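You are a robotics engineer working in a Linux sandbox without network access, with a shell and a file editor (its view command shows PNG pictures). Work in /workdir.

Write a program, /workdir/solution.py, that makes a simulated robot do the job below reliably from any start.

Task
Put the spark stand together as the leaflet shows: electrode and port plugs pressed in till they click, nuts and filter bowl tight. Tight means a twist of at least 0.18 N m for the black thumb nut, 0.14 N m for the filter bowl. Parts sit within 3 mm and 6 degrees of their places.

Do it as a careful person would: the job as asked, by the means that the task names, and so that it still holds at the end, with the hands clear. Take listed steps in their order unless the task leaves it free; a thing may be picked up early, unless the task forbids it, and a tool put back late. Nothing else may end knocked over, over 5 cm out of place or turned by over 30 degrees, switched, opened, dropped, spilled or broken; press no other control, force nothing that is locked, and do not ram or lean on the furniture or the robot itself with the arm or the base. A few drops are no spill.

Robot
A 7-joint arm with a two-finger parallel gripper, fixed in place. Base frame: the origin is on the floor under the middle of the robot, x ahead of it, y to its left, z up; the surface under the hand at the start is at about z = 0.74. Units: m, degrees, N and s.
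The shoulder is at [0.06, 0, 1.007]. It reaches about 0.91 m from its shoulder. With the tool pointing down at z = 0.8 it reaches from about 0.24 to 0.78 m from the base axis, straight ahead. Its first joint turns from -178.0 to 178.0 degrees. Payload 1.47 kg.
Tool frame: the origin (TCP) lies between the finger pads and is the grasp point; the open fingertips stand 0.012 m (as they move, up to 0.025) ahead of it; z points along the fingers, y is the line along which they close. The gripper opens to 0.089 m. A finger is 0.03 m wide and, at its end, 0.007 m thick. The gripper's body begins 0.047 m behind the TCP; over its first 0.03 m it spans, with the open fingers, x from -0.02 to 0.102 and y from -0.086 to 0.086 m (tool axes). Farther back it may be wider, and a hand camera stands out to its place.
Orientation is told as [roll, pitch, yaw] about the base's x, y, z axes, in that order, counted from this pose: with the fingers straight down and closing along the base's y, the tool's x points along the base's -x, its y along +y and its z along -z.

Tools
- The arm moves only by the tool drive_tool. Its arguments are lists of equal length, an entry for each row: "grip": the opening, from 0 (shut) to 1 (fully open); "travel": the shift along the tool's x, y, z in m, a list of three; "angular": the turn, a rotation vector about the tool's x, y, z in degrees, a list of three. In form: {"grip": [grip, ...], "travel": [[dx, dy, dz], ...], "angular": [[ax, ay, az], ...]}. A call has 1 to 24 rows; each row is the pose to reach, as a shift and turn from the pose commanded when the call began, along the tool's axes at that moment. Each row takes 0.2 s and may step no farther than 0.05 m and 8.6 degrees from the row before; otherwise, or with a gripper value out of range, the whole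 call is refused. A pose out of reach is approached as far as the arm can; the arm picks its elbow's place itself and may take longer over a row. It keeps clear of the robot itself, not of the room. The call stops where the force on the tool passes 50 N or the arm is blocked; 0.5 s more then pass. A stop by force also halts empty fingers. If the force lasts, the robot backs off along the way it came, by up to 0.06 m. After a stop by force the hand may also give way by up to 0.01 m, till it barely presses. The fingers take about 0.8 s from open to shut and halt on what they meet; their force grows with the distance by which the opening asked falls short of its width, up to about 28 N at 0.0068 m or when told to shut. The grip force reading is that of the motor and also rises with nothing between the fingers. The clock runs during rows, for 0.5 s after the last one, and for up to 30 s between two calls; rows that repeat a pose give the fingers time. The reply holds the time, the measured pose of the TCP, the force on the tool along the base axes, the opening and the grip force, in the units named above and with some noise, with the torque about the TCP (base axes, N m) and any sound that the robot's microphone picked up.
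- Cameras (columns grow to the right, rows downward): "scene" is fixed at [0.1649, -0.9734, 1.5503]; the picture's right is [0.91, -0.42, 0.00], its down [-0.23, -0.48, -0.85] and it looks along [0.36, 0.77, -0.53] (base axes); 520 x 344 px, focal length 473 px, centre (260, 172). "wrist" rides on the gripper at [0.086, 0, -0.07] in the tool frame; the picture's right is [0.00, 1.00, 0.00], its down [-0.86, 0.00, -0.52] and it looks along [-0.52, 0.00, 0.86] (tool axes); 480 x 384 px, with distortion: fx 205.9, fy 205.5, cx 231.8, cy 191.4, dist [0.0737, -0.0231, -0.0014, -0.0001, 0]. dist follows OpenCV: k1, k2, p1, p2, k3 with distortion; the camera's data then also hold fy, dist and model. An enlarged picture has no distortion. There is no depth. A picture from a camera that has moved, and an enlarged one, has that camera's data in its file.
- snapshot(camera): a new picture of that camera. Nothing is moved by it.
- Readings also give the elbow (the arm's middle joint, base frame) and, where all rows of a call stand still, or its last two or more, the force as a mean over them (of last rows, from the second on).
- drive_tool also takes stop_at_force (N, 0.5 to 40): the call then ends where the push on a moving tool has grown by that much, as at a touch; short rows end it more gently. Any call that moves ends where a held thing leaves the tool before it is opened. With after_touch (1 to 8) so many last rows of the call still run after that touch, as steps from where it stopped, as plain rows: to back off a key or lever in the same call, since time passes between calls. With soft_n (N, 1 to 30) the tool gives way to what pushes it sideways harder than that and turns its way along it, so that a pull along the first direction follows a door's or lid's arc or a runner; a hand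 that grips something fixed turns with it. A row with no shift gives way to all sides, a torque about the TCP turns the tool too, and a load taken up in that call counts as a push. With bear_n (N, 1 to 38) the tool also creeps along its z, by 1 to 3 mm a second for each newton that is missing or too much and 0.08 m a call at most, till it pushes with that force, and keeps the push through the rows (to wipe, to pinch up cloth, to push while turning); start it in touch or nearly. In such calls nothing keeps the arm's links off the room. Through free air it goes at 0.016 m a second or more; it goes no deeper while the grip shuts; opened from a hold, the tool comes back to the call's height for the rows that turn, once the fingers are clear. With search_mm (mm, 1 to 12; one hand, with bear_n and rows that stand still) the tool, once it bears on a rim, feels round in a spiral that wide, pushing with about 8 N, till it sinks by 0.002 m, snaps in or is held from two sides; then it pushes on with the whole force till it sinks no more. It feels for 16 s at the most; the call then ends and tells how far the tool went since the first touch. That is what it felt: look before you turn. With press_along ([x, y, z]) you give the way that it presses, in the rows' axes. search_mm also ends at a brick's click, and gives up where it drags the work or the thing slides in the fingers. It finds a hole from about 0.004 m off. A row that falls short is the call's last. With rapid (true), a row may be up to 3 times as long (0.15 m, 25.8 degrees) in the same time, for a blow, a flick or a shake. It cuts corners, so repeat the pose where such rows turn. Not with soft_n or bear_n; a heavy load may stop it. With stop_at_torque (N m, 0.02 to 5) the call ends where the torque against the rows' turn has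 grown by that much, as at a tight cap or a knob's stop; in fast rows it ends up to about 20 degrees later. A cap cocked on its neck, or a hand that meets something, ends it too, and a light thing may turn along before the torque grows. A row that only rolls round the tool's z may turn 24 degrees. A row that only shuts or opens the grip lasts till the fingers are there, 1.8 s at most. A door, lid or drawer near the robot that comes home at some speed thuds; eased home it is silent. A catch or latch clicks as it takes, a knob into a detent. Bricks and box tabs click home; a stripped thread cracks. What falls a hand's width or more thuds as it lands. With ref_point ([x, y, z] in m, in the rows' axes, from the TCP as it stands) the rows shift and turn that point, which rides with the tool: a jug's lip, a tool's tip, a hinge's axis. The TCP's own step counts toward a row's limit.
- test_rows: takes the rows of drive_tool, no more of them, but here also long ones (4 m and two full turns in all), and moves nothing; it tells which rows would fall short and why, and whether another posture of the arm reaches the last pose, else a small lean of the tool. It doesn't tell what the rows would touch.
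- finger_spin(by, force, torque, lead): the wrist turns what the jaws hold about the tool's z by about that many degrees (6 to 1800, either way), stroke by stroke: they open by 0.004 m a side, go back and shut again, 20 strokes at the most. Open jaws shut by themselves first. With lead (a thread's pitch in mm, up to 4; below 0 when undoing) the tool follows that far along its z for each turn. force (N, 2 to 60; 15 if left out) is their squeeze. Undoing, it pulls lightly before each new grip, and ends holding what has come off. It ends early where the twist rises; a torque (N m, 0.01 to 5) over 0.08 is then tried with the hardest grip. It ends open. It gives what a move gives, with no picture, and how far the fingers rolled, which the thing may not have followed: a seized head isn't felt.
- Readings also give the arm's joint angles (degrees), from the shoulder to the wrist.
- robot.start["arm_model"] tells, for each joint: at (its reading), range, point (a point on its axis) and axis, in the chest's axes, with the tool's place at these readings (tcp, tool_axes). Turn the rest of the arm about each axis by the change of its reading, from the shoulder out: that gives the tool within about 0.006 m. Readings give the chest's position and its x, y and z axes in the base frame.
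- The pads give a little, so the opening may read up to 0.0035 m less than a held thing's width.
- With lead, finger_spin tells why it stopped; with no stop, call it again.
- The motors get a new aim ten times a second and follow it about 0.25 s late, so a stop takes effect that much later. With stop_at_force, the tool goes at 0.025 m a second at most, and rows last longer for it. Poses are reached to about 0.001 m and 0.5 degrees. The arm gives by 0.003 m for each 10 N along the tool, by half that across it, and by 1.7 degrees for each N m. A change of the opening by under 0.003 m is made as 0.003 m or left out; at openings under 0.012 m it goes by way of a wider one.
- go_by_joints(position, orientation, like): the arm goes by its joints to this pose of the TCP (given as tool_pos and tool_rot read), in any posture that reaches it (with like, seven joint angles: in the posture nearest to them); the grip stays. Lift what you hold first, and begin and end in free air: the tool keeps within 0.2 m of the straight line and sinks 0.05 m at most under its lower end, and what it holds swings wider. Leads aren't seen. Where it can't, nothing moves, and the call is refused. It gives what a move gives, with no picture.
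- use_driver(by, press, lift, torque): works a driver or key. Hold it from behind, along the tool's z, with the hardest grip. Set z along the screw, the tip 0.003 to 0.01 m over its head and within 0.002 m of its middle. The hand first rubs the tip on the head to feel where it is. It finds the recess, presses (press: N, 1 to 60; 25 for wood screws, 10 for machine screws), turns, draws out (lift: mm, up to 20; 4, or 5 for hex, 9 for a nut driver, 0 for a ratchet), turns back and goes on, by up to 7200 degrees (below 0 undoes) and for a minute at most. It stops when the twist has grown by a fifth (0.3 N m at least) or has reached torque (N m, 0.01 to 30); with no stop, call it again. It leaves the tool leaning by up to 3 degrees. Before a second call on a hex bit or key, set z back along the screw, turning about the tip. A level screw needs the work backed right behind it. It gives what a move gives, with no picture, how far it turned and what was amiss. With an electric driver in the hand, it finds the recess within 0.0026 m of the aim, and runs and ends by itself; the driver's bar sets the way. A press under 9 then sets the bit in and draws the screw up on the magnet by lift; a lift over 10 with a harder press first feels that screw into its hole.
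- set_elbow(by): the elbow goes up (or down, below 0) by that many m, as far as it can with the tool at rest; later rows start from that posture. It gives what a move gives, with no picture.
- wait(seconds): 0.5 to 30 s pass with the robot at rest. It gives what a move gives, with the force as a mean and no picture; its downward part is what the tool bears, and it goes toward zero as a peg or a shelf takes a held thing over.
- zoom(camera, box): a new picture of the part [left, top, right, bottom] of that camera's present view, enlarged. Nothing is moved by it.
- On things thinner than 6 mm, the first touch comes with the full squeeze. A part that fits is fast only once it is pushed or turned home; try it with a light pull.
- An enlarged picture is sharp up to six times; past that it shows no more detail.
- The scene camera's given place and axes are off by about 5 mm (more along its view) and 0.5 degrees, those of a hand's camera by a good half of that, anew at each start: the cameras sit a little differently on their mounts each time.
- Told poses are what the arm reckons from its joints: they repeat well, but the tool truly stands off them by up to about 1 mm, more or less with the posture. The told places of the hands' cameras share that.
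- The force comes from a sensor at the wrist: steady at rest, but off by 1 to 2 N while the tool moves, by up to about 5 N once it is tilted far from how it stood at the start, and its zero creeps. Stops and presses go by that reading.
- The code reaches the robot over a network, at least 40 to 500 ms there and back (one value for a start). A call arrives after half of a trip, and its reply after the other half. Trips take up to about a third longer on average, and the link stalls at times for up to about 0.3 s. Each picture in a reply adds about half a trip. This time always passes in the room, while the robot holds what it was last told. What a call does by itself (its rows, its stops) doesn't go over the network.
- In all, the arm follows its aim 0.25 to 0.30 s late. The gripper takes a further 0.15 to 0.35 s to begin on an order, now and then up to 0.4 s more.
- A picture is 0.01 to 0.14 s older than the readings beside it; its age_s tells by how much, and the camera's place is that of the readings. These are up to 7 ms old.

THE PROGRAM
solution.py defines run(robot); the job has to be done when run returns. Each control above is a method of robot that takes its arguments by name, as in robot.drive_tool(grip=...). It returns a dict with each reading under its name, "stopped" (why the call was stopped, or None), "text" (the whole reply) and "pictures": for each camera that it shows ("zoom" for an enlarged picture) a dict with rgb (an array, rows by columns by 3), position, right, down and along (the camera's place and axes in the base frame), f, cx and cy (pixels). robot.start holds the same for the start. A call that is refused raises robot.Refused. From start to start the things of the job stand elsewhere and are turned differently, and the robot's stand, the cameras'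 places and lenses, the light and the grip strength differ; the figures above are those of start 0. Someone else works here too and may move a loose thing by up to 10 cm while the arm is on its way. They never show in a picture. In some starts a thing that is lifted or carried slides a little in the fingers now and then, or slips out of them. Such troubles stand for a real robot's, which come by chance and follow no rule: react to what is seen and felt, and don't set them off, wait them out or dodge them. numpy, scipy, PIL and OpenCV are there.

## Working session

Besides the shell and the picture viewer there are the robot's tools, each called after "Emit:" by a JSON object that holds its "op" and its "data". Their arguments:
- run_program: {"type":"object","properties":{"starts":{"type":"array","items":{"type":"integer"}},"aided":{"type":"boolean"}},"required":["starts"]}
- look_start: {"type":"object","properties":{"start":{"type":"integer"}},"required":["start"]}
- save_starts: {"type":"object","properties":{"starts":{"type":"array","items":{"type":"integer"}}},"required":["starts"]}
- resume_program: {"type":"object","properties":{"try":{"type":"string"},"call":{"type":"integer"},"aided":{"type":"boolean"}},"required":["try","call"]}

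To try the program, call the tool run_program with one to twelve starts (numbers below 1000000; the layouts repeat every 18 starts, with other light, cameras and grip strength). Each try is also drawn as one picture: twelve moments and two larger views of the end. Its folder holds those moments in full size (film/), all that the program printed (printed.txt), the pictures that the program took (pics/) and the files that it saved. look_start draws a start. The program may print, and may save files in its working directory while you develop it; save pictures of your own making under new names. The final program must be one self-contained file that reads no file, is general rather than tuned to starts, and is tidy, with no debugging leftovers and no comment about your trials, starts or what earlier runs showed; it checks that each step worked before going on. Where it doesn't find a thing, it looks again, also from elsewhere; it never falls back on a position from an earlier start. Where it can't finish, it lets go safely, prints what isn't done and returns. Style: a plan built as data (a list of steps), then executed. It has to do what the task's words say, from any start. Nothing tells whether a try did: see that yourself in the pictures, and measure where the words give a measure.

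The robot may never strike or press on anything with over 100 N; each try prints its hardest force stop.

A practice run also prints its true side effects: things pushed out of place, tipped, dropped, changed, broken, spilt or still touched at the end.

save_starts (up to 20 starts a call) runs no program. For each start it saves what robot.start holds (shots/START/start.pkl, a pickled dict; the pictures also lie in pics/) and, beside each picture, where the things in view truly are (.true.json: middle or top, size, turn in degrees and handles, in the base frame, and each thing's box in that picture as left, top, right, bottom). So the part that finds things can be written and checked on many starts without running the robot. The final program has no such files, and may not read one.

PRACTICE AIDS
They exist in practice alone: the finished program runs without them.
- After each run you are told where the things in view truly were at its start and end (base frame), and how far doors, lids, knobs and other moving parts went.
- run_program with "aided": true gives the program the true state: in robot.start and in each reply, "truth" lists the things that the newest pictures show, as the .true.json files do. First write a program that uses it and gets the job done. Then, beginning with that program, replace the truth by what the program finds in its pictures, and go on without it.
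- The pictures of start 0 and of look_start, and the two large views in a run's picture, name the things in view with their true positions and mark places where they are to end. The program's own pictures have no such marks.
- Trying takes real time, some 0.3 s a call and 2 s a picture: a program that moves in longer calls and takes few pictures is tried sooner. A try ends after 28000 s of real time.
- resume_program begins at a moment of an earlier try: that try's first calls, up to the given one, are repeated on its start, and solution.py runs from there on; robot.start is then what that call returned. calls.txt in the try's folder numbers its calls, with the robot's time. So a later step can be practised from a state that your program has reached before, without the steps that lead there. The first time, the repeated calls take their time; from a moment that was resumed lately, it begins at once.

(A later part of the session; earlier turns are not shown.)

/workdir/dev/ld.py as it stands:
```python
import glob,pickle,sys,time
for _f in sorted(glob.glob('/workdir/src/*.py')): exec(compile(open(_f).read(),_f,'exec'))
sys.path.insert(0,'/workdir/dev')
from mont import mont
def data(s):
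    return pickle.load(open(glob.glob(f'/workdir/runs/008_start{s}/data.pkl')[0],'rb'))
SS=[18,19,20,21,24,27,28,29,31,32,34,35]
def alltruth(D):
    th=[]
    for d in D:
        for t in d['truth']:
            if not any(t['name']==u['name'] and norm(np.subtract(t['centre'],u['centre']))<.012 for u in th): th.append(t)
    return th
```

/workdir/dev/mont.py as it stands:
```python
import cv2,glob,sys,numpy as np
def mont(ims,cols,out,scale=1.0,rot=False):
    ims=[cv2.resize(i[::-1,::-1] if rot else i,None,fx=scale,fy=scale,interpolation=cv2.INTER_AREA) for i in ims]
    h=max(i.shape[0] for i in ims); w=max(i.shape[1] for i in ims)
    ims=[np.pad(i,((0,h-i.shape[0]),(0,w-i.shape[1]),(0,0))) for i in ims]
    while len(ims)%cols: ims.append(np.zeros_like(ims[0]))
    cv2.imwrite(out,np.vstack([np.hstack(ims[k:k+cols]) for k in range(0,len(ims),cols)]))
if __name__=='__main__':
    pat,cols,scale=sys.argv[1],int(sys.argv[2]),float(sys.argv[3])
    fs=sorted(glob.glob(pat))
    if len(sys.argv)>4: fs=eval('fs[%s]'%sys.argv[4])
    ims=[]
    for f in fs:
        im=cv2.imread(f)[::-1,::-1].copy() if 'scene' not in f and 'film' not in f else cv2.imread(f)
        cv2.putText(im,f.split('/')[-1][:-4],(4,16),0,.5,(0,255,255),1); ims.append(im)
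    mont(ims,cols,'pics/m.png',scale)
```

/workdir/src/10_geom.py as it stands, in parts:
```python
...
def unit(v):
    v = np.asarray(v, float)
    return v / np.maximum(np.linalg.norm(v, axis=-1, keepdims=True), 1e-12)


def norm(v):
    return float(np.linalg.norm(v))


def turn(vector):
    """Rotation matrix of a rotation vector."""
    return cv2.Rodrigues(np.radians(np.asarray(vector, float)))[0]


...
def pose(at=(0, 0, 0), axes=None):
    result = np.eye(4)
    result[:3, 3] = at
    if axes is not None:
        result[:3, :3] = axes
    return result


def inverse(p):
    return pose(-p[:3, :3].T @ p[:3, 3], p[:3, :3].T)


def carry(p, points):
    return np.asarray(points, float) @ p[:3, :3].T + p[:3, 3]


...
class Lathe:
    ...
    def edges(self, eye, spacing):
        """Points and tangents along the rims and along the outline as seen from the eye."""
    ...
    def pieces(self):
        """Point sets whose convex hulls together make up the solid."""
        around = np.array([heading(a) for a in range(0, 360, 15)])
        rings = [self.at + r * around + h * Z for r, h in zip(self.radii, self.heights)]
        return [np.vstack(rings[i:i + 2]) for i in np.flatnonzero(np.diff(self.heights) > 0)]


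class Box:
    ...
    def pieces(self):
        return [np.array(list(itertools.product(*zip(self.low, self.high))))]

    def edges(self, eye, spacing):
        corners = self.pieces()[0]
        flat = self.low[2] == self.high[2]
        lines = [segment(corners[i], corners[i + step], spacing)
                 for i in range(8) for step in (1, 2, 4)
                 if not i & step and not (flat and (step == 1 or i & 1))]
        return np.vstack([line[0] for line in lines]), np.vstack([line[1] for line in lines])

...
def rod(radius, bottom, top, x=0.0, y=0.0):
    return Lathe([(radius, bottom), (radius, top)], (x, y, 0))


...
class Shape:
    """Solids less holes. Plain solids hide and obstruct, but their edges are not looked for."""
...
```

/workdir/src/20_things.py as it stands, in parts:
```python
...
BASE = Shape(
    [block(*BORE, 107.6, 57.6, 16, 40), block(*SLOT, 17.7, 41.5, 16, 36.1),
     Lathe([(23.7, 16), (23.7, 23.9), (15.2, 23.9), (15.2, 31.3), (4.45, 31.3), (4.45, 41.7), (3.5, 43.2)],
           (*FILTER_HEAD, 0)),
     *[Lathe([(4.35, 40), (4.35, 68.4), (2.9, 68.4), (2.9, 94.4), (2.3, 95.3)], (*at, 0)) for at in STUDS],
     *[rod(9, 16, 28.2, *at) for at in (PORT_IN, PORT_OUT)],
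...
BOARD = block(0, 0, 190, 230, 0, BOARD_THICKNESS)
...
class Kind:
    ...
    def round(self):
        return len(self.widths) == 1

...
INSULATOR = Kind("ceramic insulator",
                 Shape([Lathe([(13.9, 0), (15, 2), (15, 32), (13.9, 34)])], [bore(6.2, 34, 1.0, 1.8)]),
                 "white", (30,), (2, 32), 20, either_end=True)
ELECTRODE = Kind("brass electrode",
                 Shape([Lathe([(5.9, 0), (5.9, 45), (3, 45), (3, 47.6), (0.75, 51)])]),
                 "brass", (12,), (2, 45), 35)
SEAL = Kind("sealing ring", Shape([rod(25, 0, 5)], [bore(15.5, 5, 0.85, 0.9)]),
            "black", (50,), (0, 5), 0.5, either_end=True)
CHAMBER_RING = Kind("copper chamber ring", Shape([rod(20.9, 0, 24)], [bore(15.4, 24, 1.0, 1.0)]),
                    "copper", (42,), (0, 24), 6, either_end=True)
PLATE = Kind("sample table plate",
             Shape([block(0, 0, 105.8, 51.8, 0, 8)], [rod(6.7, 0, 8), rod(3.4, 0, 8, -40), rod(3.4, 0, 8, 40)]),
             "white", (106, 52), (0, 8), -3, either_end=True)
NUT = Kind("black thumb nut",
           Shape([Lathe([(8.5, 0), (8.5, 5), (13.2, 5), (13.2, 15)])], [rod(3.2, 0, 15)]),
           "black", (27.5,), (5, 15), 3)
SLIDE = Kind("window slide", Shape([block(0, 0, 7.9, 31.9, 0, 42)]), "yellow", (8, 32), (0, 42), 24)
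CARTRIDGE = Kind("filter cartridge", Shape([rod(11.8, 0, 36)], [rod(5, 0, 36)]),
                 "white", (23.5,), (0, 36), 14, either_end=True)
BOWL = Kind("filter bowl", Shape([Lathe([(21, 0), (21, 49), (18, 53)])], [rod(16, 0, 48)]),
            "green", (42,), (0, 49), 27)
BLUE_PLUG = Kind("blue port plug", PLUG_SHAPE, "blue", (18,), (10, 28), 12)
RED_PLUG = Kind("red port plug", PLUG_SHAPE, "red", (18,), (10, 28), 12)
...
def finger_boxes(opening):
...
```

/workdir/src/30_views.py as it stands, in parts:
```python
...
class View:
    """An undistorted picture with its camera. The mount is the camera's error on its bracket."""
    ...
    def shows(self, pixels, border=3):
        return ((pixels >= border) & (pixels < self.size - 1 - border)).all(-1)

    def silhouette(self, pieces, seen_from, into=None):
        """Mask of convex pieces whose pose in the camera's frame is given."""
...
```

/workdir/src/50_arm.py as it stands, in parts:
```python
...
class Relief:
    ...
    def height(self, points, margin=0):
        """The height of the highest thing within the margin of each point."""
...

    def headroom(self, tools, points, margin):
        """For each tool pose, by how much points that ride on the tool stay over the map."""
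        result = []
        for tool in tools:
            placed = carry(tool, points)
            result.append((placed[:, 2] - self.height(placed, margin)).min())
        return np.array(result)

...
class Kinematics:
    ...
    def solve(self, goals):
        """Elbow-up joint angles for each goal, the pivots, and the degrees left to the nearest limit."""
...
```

View /workdir/pics/m.png

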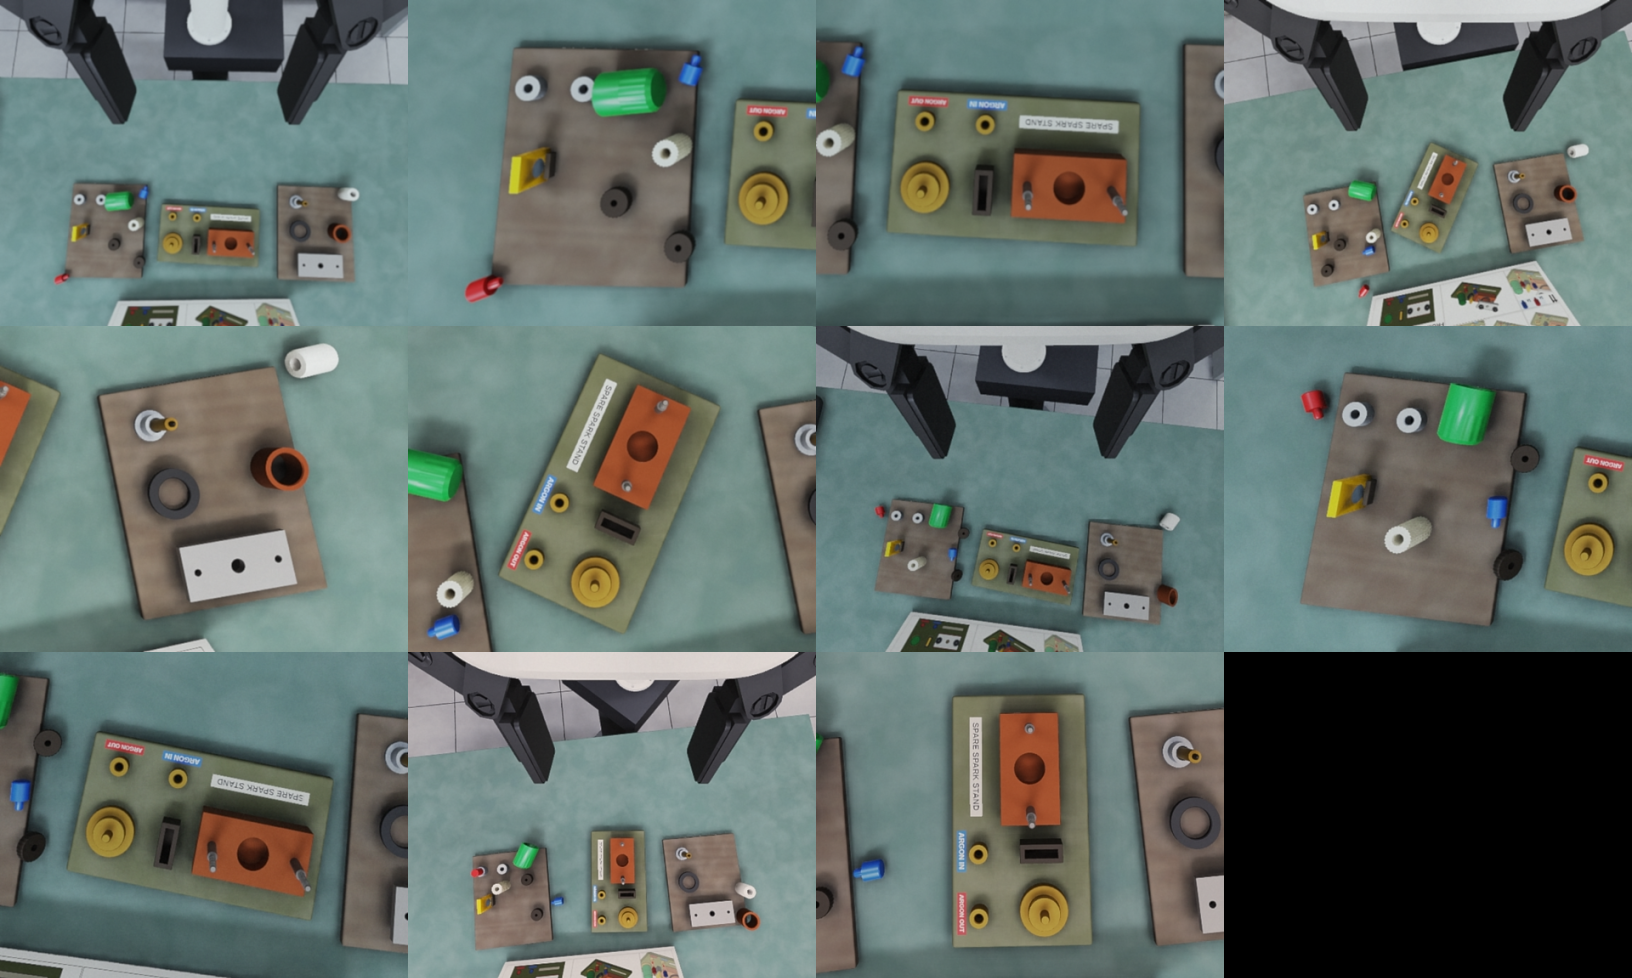

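```bash
cd /workdir; cat >> src/30_views.py <<'E'

    def profiles(self, image, pixels, normals, offsets):
        """The image along each normal, averaged a little along the edge."""
        along = normals[:, ::-1] * (-1, 1)
        total = 0
        for aside in (-2, 0, 2):
            spots = (pixels + aside * along)[:, None] + normals[:, None] * offsets[:, None]
            total = total + cv2.remap(image, spots.astype(np.float32), None, cv2.INTER_LINEAR,
                                      borderMode=cv2.BORDER_REPLICATE)
        return total / 3

    def find_edges(self, pixels, normals, window):
        """Offsets to the likeliest picture edge along each normal, and how sure each is."""
        offsets = np.arange(-window - 1, window + 1.01, 0.5)
        profile = self.profiles(self.smooth, pixels, normals, offsets)
        contrast = np.linalg.norm(profile[:, 2:] - profile[:, :-2], axis=-1)
        offset, strength = nearest_peak(contrast, offsets[1:-1], window, 12)
        return offset, ((strength - 1.5) / 5).clip(0, 1)

    def find_outline(self, colour, pixels, normals, window, depth):
        """Offsets along each outward normal to where the colour ends, and how sure each is."""
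        depth = max(2, round(depth))
        offsets = np.arange(-round(window) - depth, round(window) + depth + 1.0)
        running = np.cumsum(self.profiles(self.likeness(colour), pixels, normals, offsets), 1)
        drop = (2 * running[:, depth:-depth] - running[:, :-2 * depth] - running[:, 2 * depth:]) / depth
        offset, strength = nearest_peak(drop, offsets[depth:-depth] + 0.5, window, 0.7)
        return offset, ((strength - 0.1) / 0.4).clip(0, 1)


def nearest_peak(curves, offsets, window, enough):
    """Place and height of each curve's best peak, with a liking for the middle."""
    inner = curves[:, 1:-1]
    peaks = (inner >= curves[:, :-2]) & (inner > curves[:, 2:])
    merit = np.where(peaks, np.minimum(inner, enough) * np.exp(-1.4 * (offsets[1:-1] / window) ** 2), 0)
    rows, best = np.arange(len(curves)), merit.argmax(1) + 1
    before, peak, after = (curves[rows, best + k] for k in (-1, 0, 1))
    between_samples = (0.5 * (before - after) / np.minimum(before - 2 * peak + after, -1e-6)).clip(-1, 1)
    return offsets[best] + between_samples * (offsets[1] - offsets[0]), np.where(merit.max(1) > 0, peak, 0)


@dataclass
class Sight:
    """One shape in one view. From a vector of unknowns, locate gives its pose and the camera's."""

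    shape: Shape
    view: View
    locate: object
    cover: object = None        # relief of what may stand in front of it
    blocked: object = None      # mask of pixels that show something nearer

    def seen_from(self, unknowns):
        place, camera = self.locate(unknowns)
        return inverse(camera) @ place

    def samples(self, unknowns):
        """Its visible edge points, their pixels, their normals in the picture, and pixels per mm."""
        place, camera = self.locate(unknowns)
        seen_from, eye = inverse(camera) @ place, carry(inverse(place), camera[:3, 3])
        scale = self.view.focal / max(carry(seen_from, self.shape.middle)[2], 20.0)
        points, tangents = self.shape.edges(eye, max(1.0, 4 / scale, self.shape.reach / 50))
        pixels = self.view.pixels(carry(seen_from, points))
        along = self.view.pixels(carry(seen_from, points + 0.1 * tangents)) - pixels
        keep = self.view.shows(pixels) & (np.linalg.norm(along, axis=1) > 0.025 * scale)
        if self.blocked is not None:
            keep[keep] = look_up(self.blocked, pixels[keep]) == 0
        if self.cover is not None:
            keep &= ~self.cover.hides(carry(place, points), camera[:3, 3])
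        return points[keep], pixels[keep], unit(along[keep])[:, ::-1] * (-1, 1), scale

    def matches(self, unknowns, window, colour=None):
        """Edge points with the picture's edges (or the colour's outline) that go with them."""
        points, pixels, normals, scale = self.samples(unknowns)
        if colour and len(points):
            mask = self.view.silhouette(self.shape.pieces, self.seen_from(unknowns))
            side = (look_up(mask, pixels - 2 * normals).astype(int) - look_up(mask, pixels + 2 * normals))
            points, pixels, normals = points[side != 0], pixels[side != 0], (normals * side[:, None])[side != 0]
        if not len(points):
            return None
        if colour:
            offsets, weights = self.view.find_outline(colour, pixels, normals, max(window * scale, 3), 2 * scale)
        else:
            offsets, weights = self.view.find_edges(pixels, normals, max(window * scale, 1.5))
        return points, pixels, normals / scale, offsets / scale, weights

    def support(self, unknowns):
        """The share of its edges that the picture bears out."""
        _, pixels, normals, scale = self.samples(unknowns)
        if len(pixels) < 12:
            return 0.0
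        offsets, weights = self.view.find_edges(pixels, normals, max(0.8 * scale, 2.0))
        return float(np.mean(weights * np.exp(-0.5 * (offsets / max(0.3 * scale, 0.7)) ** 2)))


def look_up(image, pixels):
    cells = np.rint(pixels).astype(int)
    return image[cells[:, 1].clip(0, image.shape[0] - 1), cells[:, 0].clip(0, image.shape[1] - 1)]


def fit(sights, spread, windows, colour=None, start=None):
    """The unknowns that lay the shapes best on the pictures; spread is how far each may be from 0."""
    prior = 1 / np.asarray(spread, float) ** 2
    unknowns = np.zeros(len(prior)) if start is None else np.array(start, float)
    for window in windows:
        slopes, gaps, weights = [], [], []
        for sight in sights:
            matched = sight.matches(unknowns, window, colour)
            if matched:
                points, pixels, normals, offsets, sureness = matched
                moved = np.array([sight.view.pixels(carry(sight.seen_from(unknowns + 0.01 * step), points))
                                  for step in np.eye(len(prior))])
                slopes.append(((moved - pixels) * normals).sum(-1).T / 0.01)
                gaps.append(offsets)
                weights.append(sureness)
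        if not slopes:
            break
        slope, gap, weight = np.vstack(slopes), np.concatenate(gaps), np.concatenate(weights)
        change = np.zeros(len(prior))
        for leeway in (1.0, 0.6, 0.4, 0.35, 0.35):
            trust = weight / (1 + ((slope @ change - gap) / (leeway * window)) ** 2) / (0.3 + window) ** 2
            change = np.linalg.solve(slope.T @ (slope * trust[:, None]) + np.diag(prior),
                                     slope.T @ (trust * gap) - prior * unknowns)
        unknowns = unknowns + change
    return unknowns
E
python3 - <<'E'
s=open('/workdir/src/50_arm.py').read()
s=s.replace('''    def headroom(self''','''    def hides(self, points, eye):
        """Which of the points the map hides from the eye."""
        rays = points[:, None] + unit(eye - points)[:, None] * np.arange(2.0, 90.0, 2.5)[:, None]
        return (rays[..., 2] < self.height(rays) - 0.5).any(1)

    def headroom(self''')
open('/workdir/src/50_arm.py','w').write(s)
E
cat > dev/colours.py <<'E'
exec(open('/workdir/dev/ld.py').read())
import collections
C=collections.defaultdict(list)
KINDS={k.name:k for k in (INSULATOR,ELECTRODE,SEAL,CHAMBER_RING,PLATE,NUT,SLIDE,CARTRIDGE,BOWL,BLUE_PLUG,RED_PLUG)}
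rng=np.random.default_rng(0)
def feat(v,gain=None):
    im=cv2.GaussianBlur(v.rgb.astype(np.float32),(0,0),1.0)
    L=np.log(im+12); return np.dstack([L[...,0]-L[...,1],L[...,2]-L[...,1],np.log(im.max(2)+12)])
for s in SS:
    D=data(s); th=alltruth(D); ref=None
    for d in D:
        if d['tag']=='scene': continue
        v=View(d['pic']); F=feat(v)
        if ref is None:
            m=(F[...,0]<-.1)&(F[...,0]>-.4)&(abs(F[...,1])<.2); ref=np.median(F[m],0)-[-.19,-.01,5]
        F=F-ref
        ppm=v.f if 0 else v.focal/norm(v.eye-d['P'])
        hand=cv2.dilate(v.silhouette(Shape(finger_boxes(89)).pieces,v.from_world@d['tool']),np.ones((25,25),np.uint8))>0
        masks=[]
        for t in th:
            c=np.array(t['centre'])*1000; n=t['name']; sz=np.array(t['size'])*1000
            if 'leaf' in n: continue
            P=pose(c-Z*sz[2]/2,turn(Z*t['yaw']))
            def sil(sh,P=P): return v.silhouette(sh.pieces,v.from_world@P)
            if 'base' in n:
                masks+=[('olive',sil(Shape([BASE.plain[0]])),0),('x',sil(Shape(BASE.solids)),1),('block',sil(Shape(BASE.solids[:1])),2),('head',sil(Shape(BASE.solids[2:3])),2),('y',sil(Shape(BASE.solids[3:5])),3)]
            elif 'board' in n: masks+=[('board',sil(Shape([BOARD])),0)]
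            elif n in KINDS and t['tilt']<3:
                m=sil(KINDS[n].shape)
                if 'ring' in n: masks.append(('x',m.copy(),1)); m&=1-cv2.dilate(v.silhouette([rod(16,0,KINDS[n].height).pieces()[0][24:]],v.from_world@P),np.ones((3,3)))
                masks.append((n,m,3 if 'elec' not in n else 4))
            elif n in KINDS:
                r=min(sz)/2*.75; masks+=[('x',sil(Shape([rod(max(sz)/1.5,0,sz[2])])),1),(n,sil(Shape([rod(r,-r/2,r/2)]),pose(c)),3)]
            else: masks.append((n,sil(Shape([rod(sz[0]/2,0,sz[2])])),2))
        k=lambda mm:cv2.getStructuringElement(cv2.MORPH_ELLIPSE,(2*int(mm*ppm)+1,)*2)
        for n,m,pr in masks:
            if not m.any() or n in'xy': continue
            e=cv2.erode(m,k(5 if pr==0 else 2.5))>0
            for n2,m2,p2 in masks:
                if m2 is not m and (p2>pr or p2==pr) and m2.any(): e&=cv2.dilate(m2,k(4))==0
            e&=~hand
            if e.sum()>30 and d['tag']!='wide' and (n in('olive','board','block','head','plug stand') or n==d['tag'] or 'board' in d['tag']): C[n].append(F[e][rng.integers(0,e.sum(),60)])
        if d['tag'] in KINDS:
            e=~hand
            for n2,m2,p2 in masks: e&=cv2.dilate(m2,k(5))==0
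            e&=(F[...,0]<-.05)
            if e.sum()>3000: C['table'].append(F[e][rng.integers(0,e.sum(),60)])
C={k:np.vstack(c) for k,c in C.items()}
pickle.dump(C,open('/workdir/dev/colours.pkl','wb'))
for k,c in C.items(): print('%-20s'%k,len(c),*[np.percentile(c[:,i],[3,15,50,85,97]).round(2).tolist() for i in range(3)])
E
python3 dev/colours.py
```

```text
olive                7140 [-0.04, -0.03, -0.02, -0.01, -0.0] [-0.26, -0.23, -0.2, -0.17, -0.14] [3.56, 4.22, 4.76, 4.89, 4.97]
head                 4680 [0.13, 0.18, 0.23, 0.26, 0.3] [-0.86, -0.82, -0.79, -0.73, -0.51] [4.17, 4.74, 5.07, 5.18, 5.24]
window slide         1740 [-0.12, 0.02, 0.06, 0.27, 0.3] [-2.0, -1.63, -1.35, -0.3, 0.13] [4.19, 4.65, 5.22, 5.36, 5.42]
filter cartridge     1740 [-0.01, 0.0, 0.02, 0.05, 0.08] [-0.19, -0.13, -0.04, -0.01, 0.01] [3.03, 4.81, 5.26, 5.36, 5.43]
black thumb nut      4020 [0.02, 0.07, 0.1, 0.11, 0.12] [-0.09, -0.07, -0.06, -0.05, -0.02] [3.03, 3.52, 4.15, 4.32, 4.49]
filter bowl          1740 [-1.45, -1.29, -1.06, -0.6, -0.19] [-0.78, -0.7, -0.53, -0.27, -0.09] [4.61, 5.04, 5.18, 5.27, 5.32]
blue port plug       1740 [-0.83, -0.75, -0.62, -0.42, -0.18] [0.17, 0.31, 0.47, 0.79, 0.92] [4.1, 4.85, 5.23, 5.33, 5.37]
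red port plug        1620 [0.11, 0.53, 1.07, 1.37, 1.55] [-0.03, 0.02, 0.07, 0.09, 0.1] [4.57, 5.04, 5.28, 5.34, 5.38]
board                23220 [0.08, 0.1, 0.11, 0.12, 0.14] [-0.11, -0.1, -0.08, -0.07, -0.05] [4.08, 4.59, 4.79, 4.9, 4.97]
plug stand           4500 [-0.6, -0.03, -0.01, 0.01, 0.09] [-0.28, -0.01, 0.02, 0.07, 0.08] [3.65, 4.23, 4.99, 5.29, 5.36]
block                4740 [0.34, 0.57, 0.63, 0.66, 0.68] [-0.47, -0.46, -0.44, -0.34, -0.19] [3.8, 4.45, 5.03, 5.14, 5.21]
table                14820 [-0.22, -0.21, -0.19, -0.18, -0.17] [-0.02, -0.02, -0.01, -0.0, 0.0] [4.58, 4.79, 4.93, 5.03, 5.09]
sealing ring         1740 [-0.02, -0.01, -0.0, 0.01, 0.07] [-0.03, 0.06, 0.08, 0.08, 0.09] [3.48, 4.09, 4.26, 4.37, 4.49]
sample table plate   1740 [-0.0, 0.0, 0.01, 0.03, 0.05] [-0.02, -0.0, 0.01, 0.02, 0.03] [3.69, 5.1, 5.18, 5.23, 5.26]
brass electrode      1740 [-0.02, 0.05, 0.2, 0.25, 0.28] [-0.82, -0.76, -0.49, -0.07, 0.05] [3.55, 3.86, 4.39, 5.06, 5.17]
copper chamber ring  1740 [-0.11, -0.07, 0.49, 0.64, 0.66] [-0.47, -0.46, -0.26, -0.0, 0.02] [3.27, 3.7, 4.12, 5.1, 5.18]
ceramic insulator    1740 [-0.02, -0.01, 0.01, 0.03, 0.06] [-0.07, -0.03, -0.01, 0.01, 0.02] [3.19, 4.97, 5.31, 5.41, 5.45]
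electrode rest       300 [-0.04, -0.03, -0.02, 0.06, 0.11] [-0.08, -0.02, 0.04, 0.06, 0.07] [4.44, 4.64, 5.0, 5.18, 5.24]
```

```bash
cd /workdir; ls; wc -l src/*.py dev/*.py; cat src/00_head.py src/10_geom.py
```

```text
dev
pics
runs
shots
show.py
solution.py
src
start0
   12 src/00_head.py
  187 src/10_geom.py
  111 src/20_things.py
  172 src/30_views.py
  242 src/50_arm.py
   17 dev/base.py
   50 dev/collect.py
   50 dev/colours.py
   13 dev/ld.py
   28 dev/log.py
   33 dev/mbase.py
   20 dev/mbase2.py
   70 dev/measure.py
   16 dev/mont.py
   31 dev/mparts.py
   35 dev/tri.py
 1087 total
"""Puts the spark stand together as its leaflet shows."""

import functools
import itertools
import math
from dataclasses import dataclass, field

import cv2
import numpy as np
from scipy.ndimage import maximum_filter1d
from scipy.spatial.transform import Rotation

# ---------------------------------------------------------------------------
# Geometry. All lengths are mm, all angles degrees; poses are 4 x 4 matrices.
# ---------------------------------------------------------------------------

X, Y, Z = np.eye(3)
TOOL_DOWN = np.diag([-1.0, 1.0, -1.0])


def unit(v):
    v = np.asarray(v, float)
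    return v / np.maximum(np.linalg.norm(v, axis=-1, keepdims=True), 1e-12)


def norm(v):
    return float(np.linalg.norm(v))


def turn(vector):
    """Rotation matrix of a rotation vector."""
    return cv2.Rodrigues(np.radians(np.asarray(vector, float)))[0]


def turn_of(matrix):
    """Rotation vector of a rotation matrix."""
    return Rotation.from_matrix(matrix[:3, :3]).as_rotvec(degrees=True)


def pose(at=(0, 0, 0), axes=None):
    result = np.eye(4)
    result[:3, 3] = at
    if axes is not None:
        result[:3, :3] = axes
    return result


def inverse(p):
    return pose(-p[:3, :3].T @ p[:3, 3], p[:3, :3].T)


def carry(p, points):
    return np.asarray(points, float) @ p[:3, :3].T + p[:3, 3]


def shifted(p, by):
    return pose(p[:3, 3] + by, p[:3, :3])


def nudged(p, step):
    """The pose shifted by step[:3] and turned about its own origin by step[3:6]."""
    return pose(p[:3, 3] + step[:3], turn(step[3:6]) @ p[:3, :3])


def heading(degrees):
    return np.array([math.cos(math.radians(degrees)), math.sin(math.radians(degrees)), 0.0])


def bearing(v):
    return math.degrees(math.atan2(v[1], v[0]))


def wrapped(degrees, period=360.0):
    return (degrees + period / 2) % period - period / 2


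def angle_between(a, b):
    return math.degrees(math.acos(np.clip(unit(a) @ unit(b), -1, 1)))


def swing(a, b):
    """The smallest rotation that takes direction a to direction b."""
    axis = np.cross(a, b)
    if norm(axis) < 1e-9:
        axis = np.cross(a, X if abs(unit(a)[0]) < 0.9 else Y)
    return turn(unit(axis) * angle_between(a, b))


def hand_axes(yaw, lean=0.0):
    """Tool axes: fingers down, the camera behind them as seen along yaw; lean lifts the camera."""
    return turn(Z * yaw) @ turn(Y * lean) @ TOOL_DOWN


class Lathe:
    """A turned solid, given by its outline of (radius, height) from bottom to top."""

    def __init__(self, outline, at=(0, 0, 0)):
        self.radii, self.heights = np.array(outline, float).T
        self.at = np.array(at, float)

    def holds(self, points, margin):
        p = points - self.at
        height = p[..., 2]
        radius = np.interp(height, self.heights, self.radii) - margin
        return ((p[..., 0] ** 2 + p[..., 1] ** 2 < radius ** 2)
                & (height > self.heights[0] + margin) & (height < self.heights[-1] - margin))

    def edges(self, eye, spacing):
        """Points and tangents along the rims and along the outline as seen from the eye."""
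        eye = eye - self.at
        rings = list(zip(self.radii, self.heights))
        points, tangents = [], []
        for r, h in rings:
            a = np.linspace(0, 2 * np.pi, max(8, int(6.28 * r / spacing)), endpoint=False)
            points.append(np.c_[r * np.cos(a), r * np.sin(a), np.full(len(a), h)])
            tangents.append(np.c_[-np.sin(a), np.cos(a), np.zeros(len(a))])
        for (r0, h0), (r1, h1) in zip(rings, rings[1:]):
            if h1 - h0 < 2.0:
                continue
            cosine = (r0 + (r1 - r0) * (eye[2] - h0) / (h1 - h0)) / max(norm(eye[:2]), 1e-6)
            if abs(cosine) < 0.95:
                for side in (-1, 1):
                    out = heading(bearing(eye) + side * math.degrees(math.acos(cosine)))
                    line = segment(r0 * out + h0 * Z, r1 * out + h1 * Z, spacing)
                    points.append(line[0])
                    tangents.append(line[1])
        return np.vstack(points) + self.at, np.vstack(tangents)

    def pieces(self):
        """Point sets whose convex hulls together make up the solid."""
        around = np.array([heading(a) for a in range(0, 360, 15)])
        rings = [self.at + r * around + h * Z for r, h in zip(self.radii, self.heights)]
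        return [np.vstack(rings[i:i + 2]) for i in np.flatnonzero(np.diff(self.heights) > 0)]


class Box:
    """A block between two opposite corners; a flat one is a printed label."""

    def __init__(self, low, high):
        self.low, self.high = np.array(low, float), np.array(high, float)

    def holds(self, points, margin):
        return ((points > self.low + margin) & (points < self.high - margin)).all(-1)

    def pieces(self):
        return [np.array(list(itertools.product(*zip(self.low, self.high))))]

    def edges(self, eye, spacing):
        corners = self.pieces()[0]
        flat = self.low[2] == self.high[2]
        lines = [segment(corners[i], corners[i + step], spacing)
                 for i in range(8) for step in (1, 2, 4)
                 if not i & step and not (flat and (step == 1 or i & 1))]
        return np.vstack([line[0] for line in lines]), np.vstack([line[1] for line in lines])

    def skin(self, spacing):
        ticks = [np.linspace(a, b, int((b - a) / spacing) + 2) for a, b in zip(self.low, self.high)]
        grid = np.stack(np.meshgrid(*ticks), -1).reshape(-1, 3)
        return grid[~self.holds(grid, 1e-6)]


def block(x, y, length, width, bottom, top):
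    return Box((x - length / 2, y - width / 2, bottom), (x + length / 2, y + width / 2, top))


def rod(radius, bottom, top, x=0.0, y=0.0):
    return Lathe([(radius, bottom), (radius, top)], (x, y, 0))


def segment(start, end, spacing):
    count = max(1, int(norm(end - start) / spacing))
    share = (np.arange(count)[:, None] + 0.5) / count
    return start + share * (end - start), np.tile(unit(end - start), (count, 1))


class Shape:
    """Solids less holes. Plain solids hide and obstruct, but their edges are not looked for."""

    def __init__(self, solids, holes=(), plain=()):
        self.solids, self.holes, self.plain = list(solids), list(holes), list(plain)
        self.pieces = [piece for s in self.solids + self.plain for piece in s.pieces()]
        self.points = np.vstack(self.pieces)
        self.middle = (self.points.min(0) + self.points.max(0)) / 2
        self.reach = float(np.linalg.norm(self.points - self.middle, axis=1).max())

    def holds(self, points, margin=0.0):
        inside = np.any([s.holds(points, margin) for s in self.solids + self.plain], 0)
        for hole in self.holes:
            inside &= ~hole.holds(points, -abs(margin))
        return inside

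    def edges(self, eye, spacing):
        """The edge points that the eye sees, with their tangents."""
        found = [s.edges(eye, spacing) for s in self.solids + self.holes]
        points, tangents = np.vstack([f[0] for f in found]), np.vstack([f[1] for f in found])
        steps = np.r_[0.0, 0.5, 1.0, 1.5, np.arange(2.0, min(2 * self.reach, 120.0), 2.0)]
        rays = points[:, None] + unit(eye - points)[:, None] * steps[:, None]
        seen = ~self.holds(rays, 0.12).any(1)
        return points[seen], tangents[seen]
```

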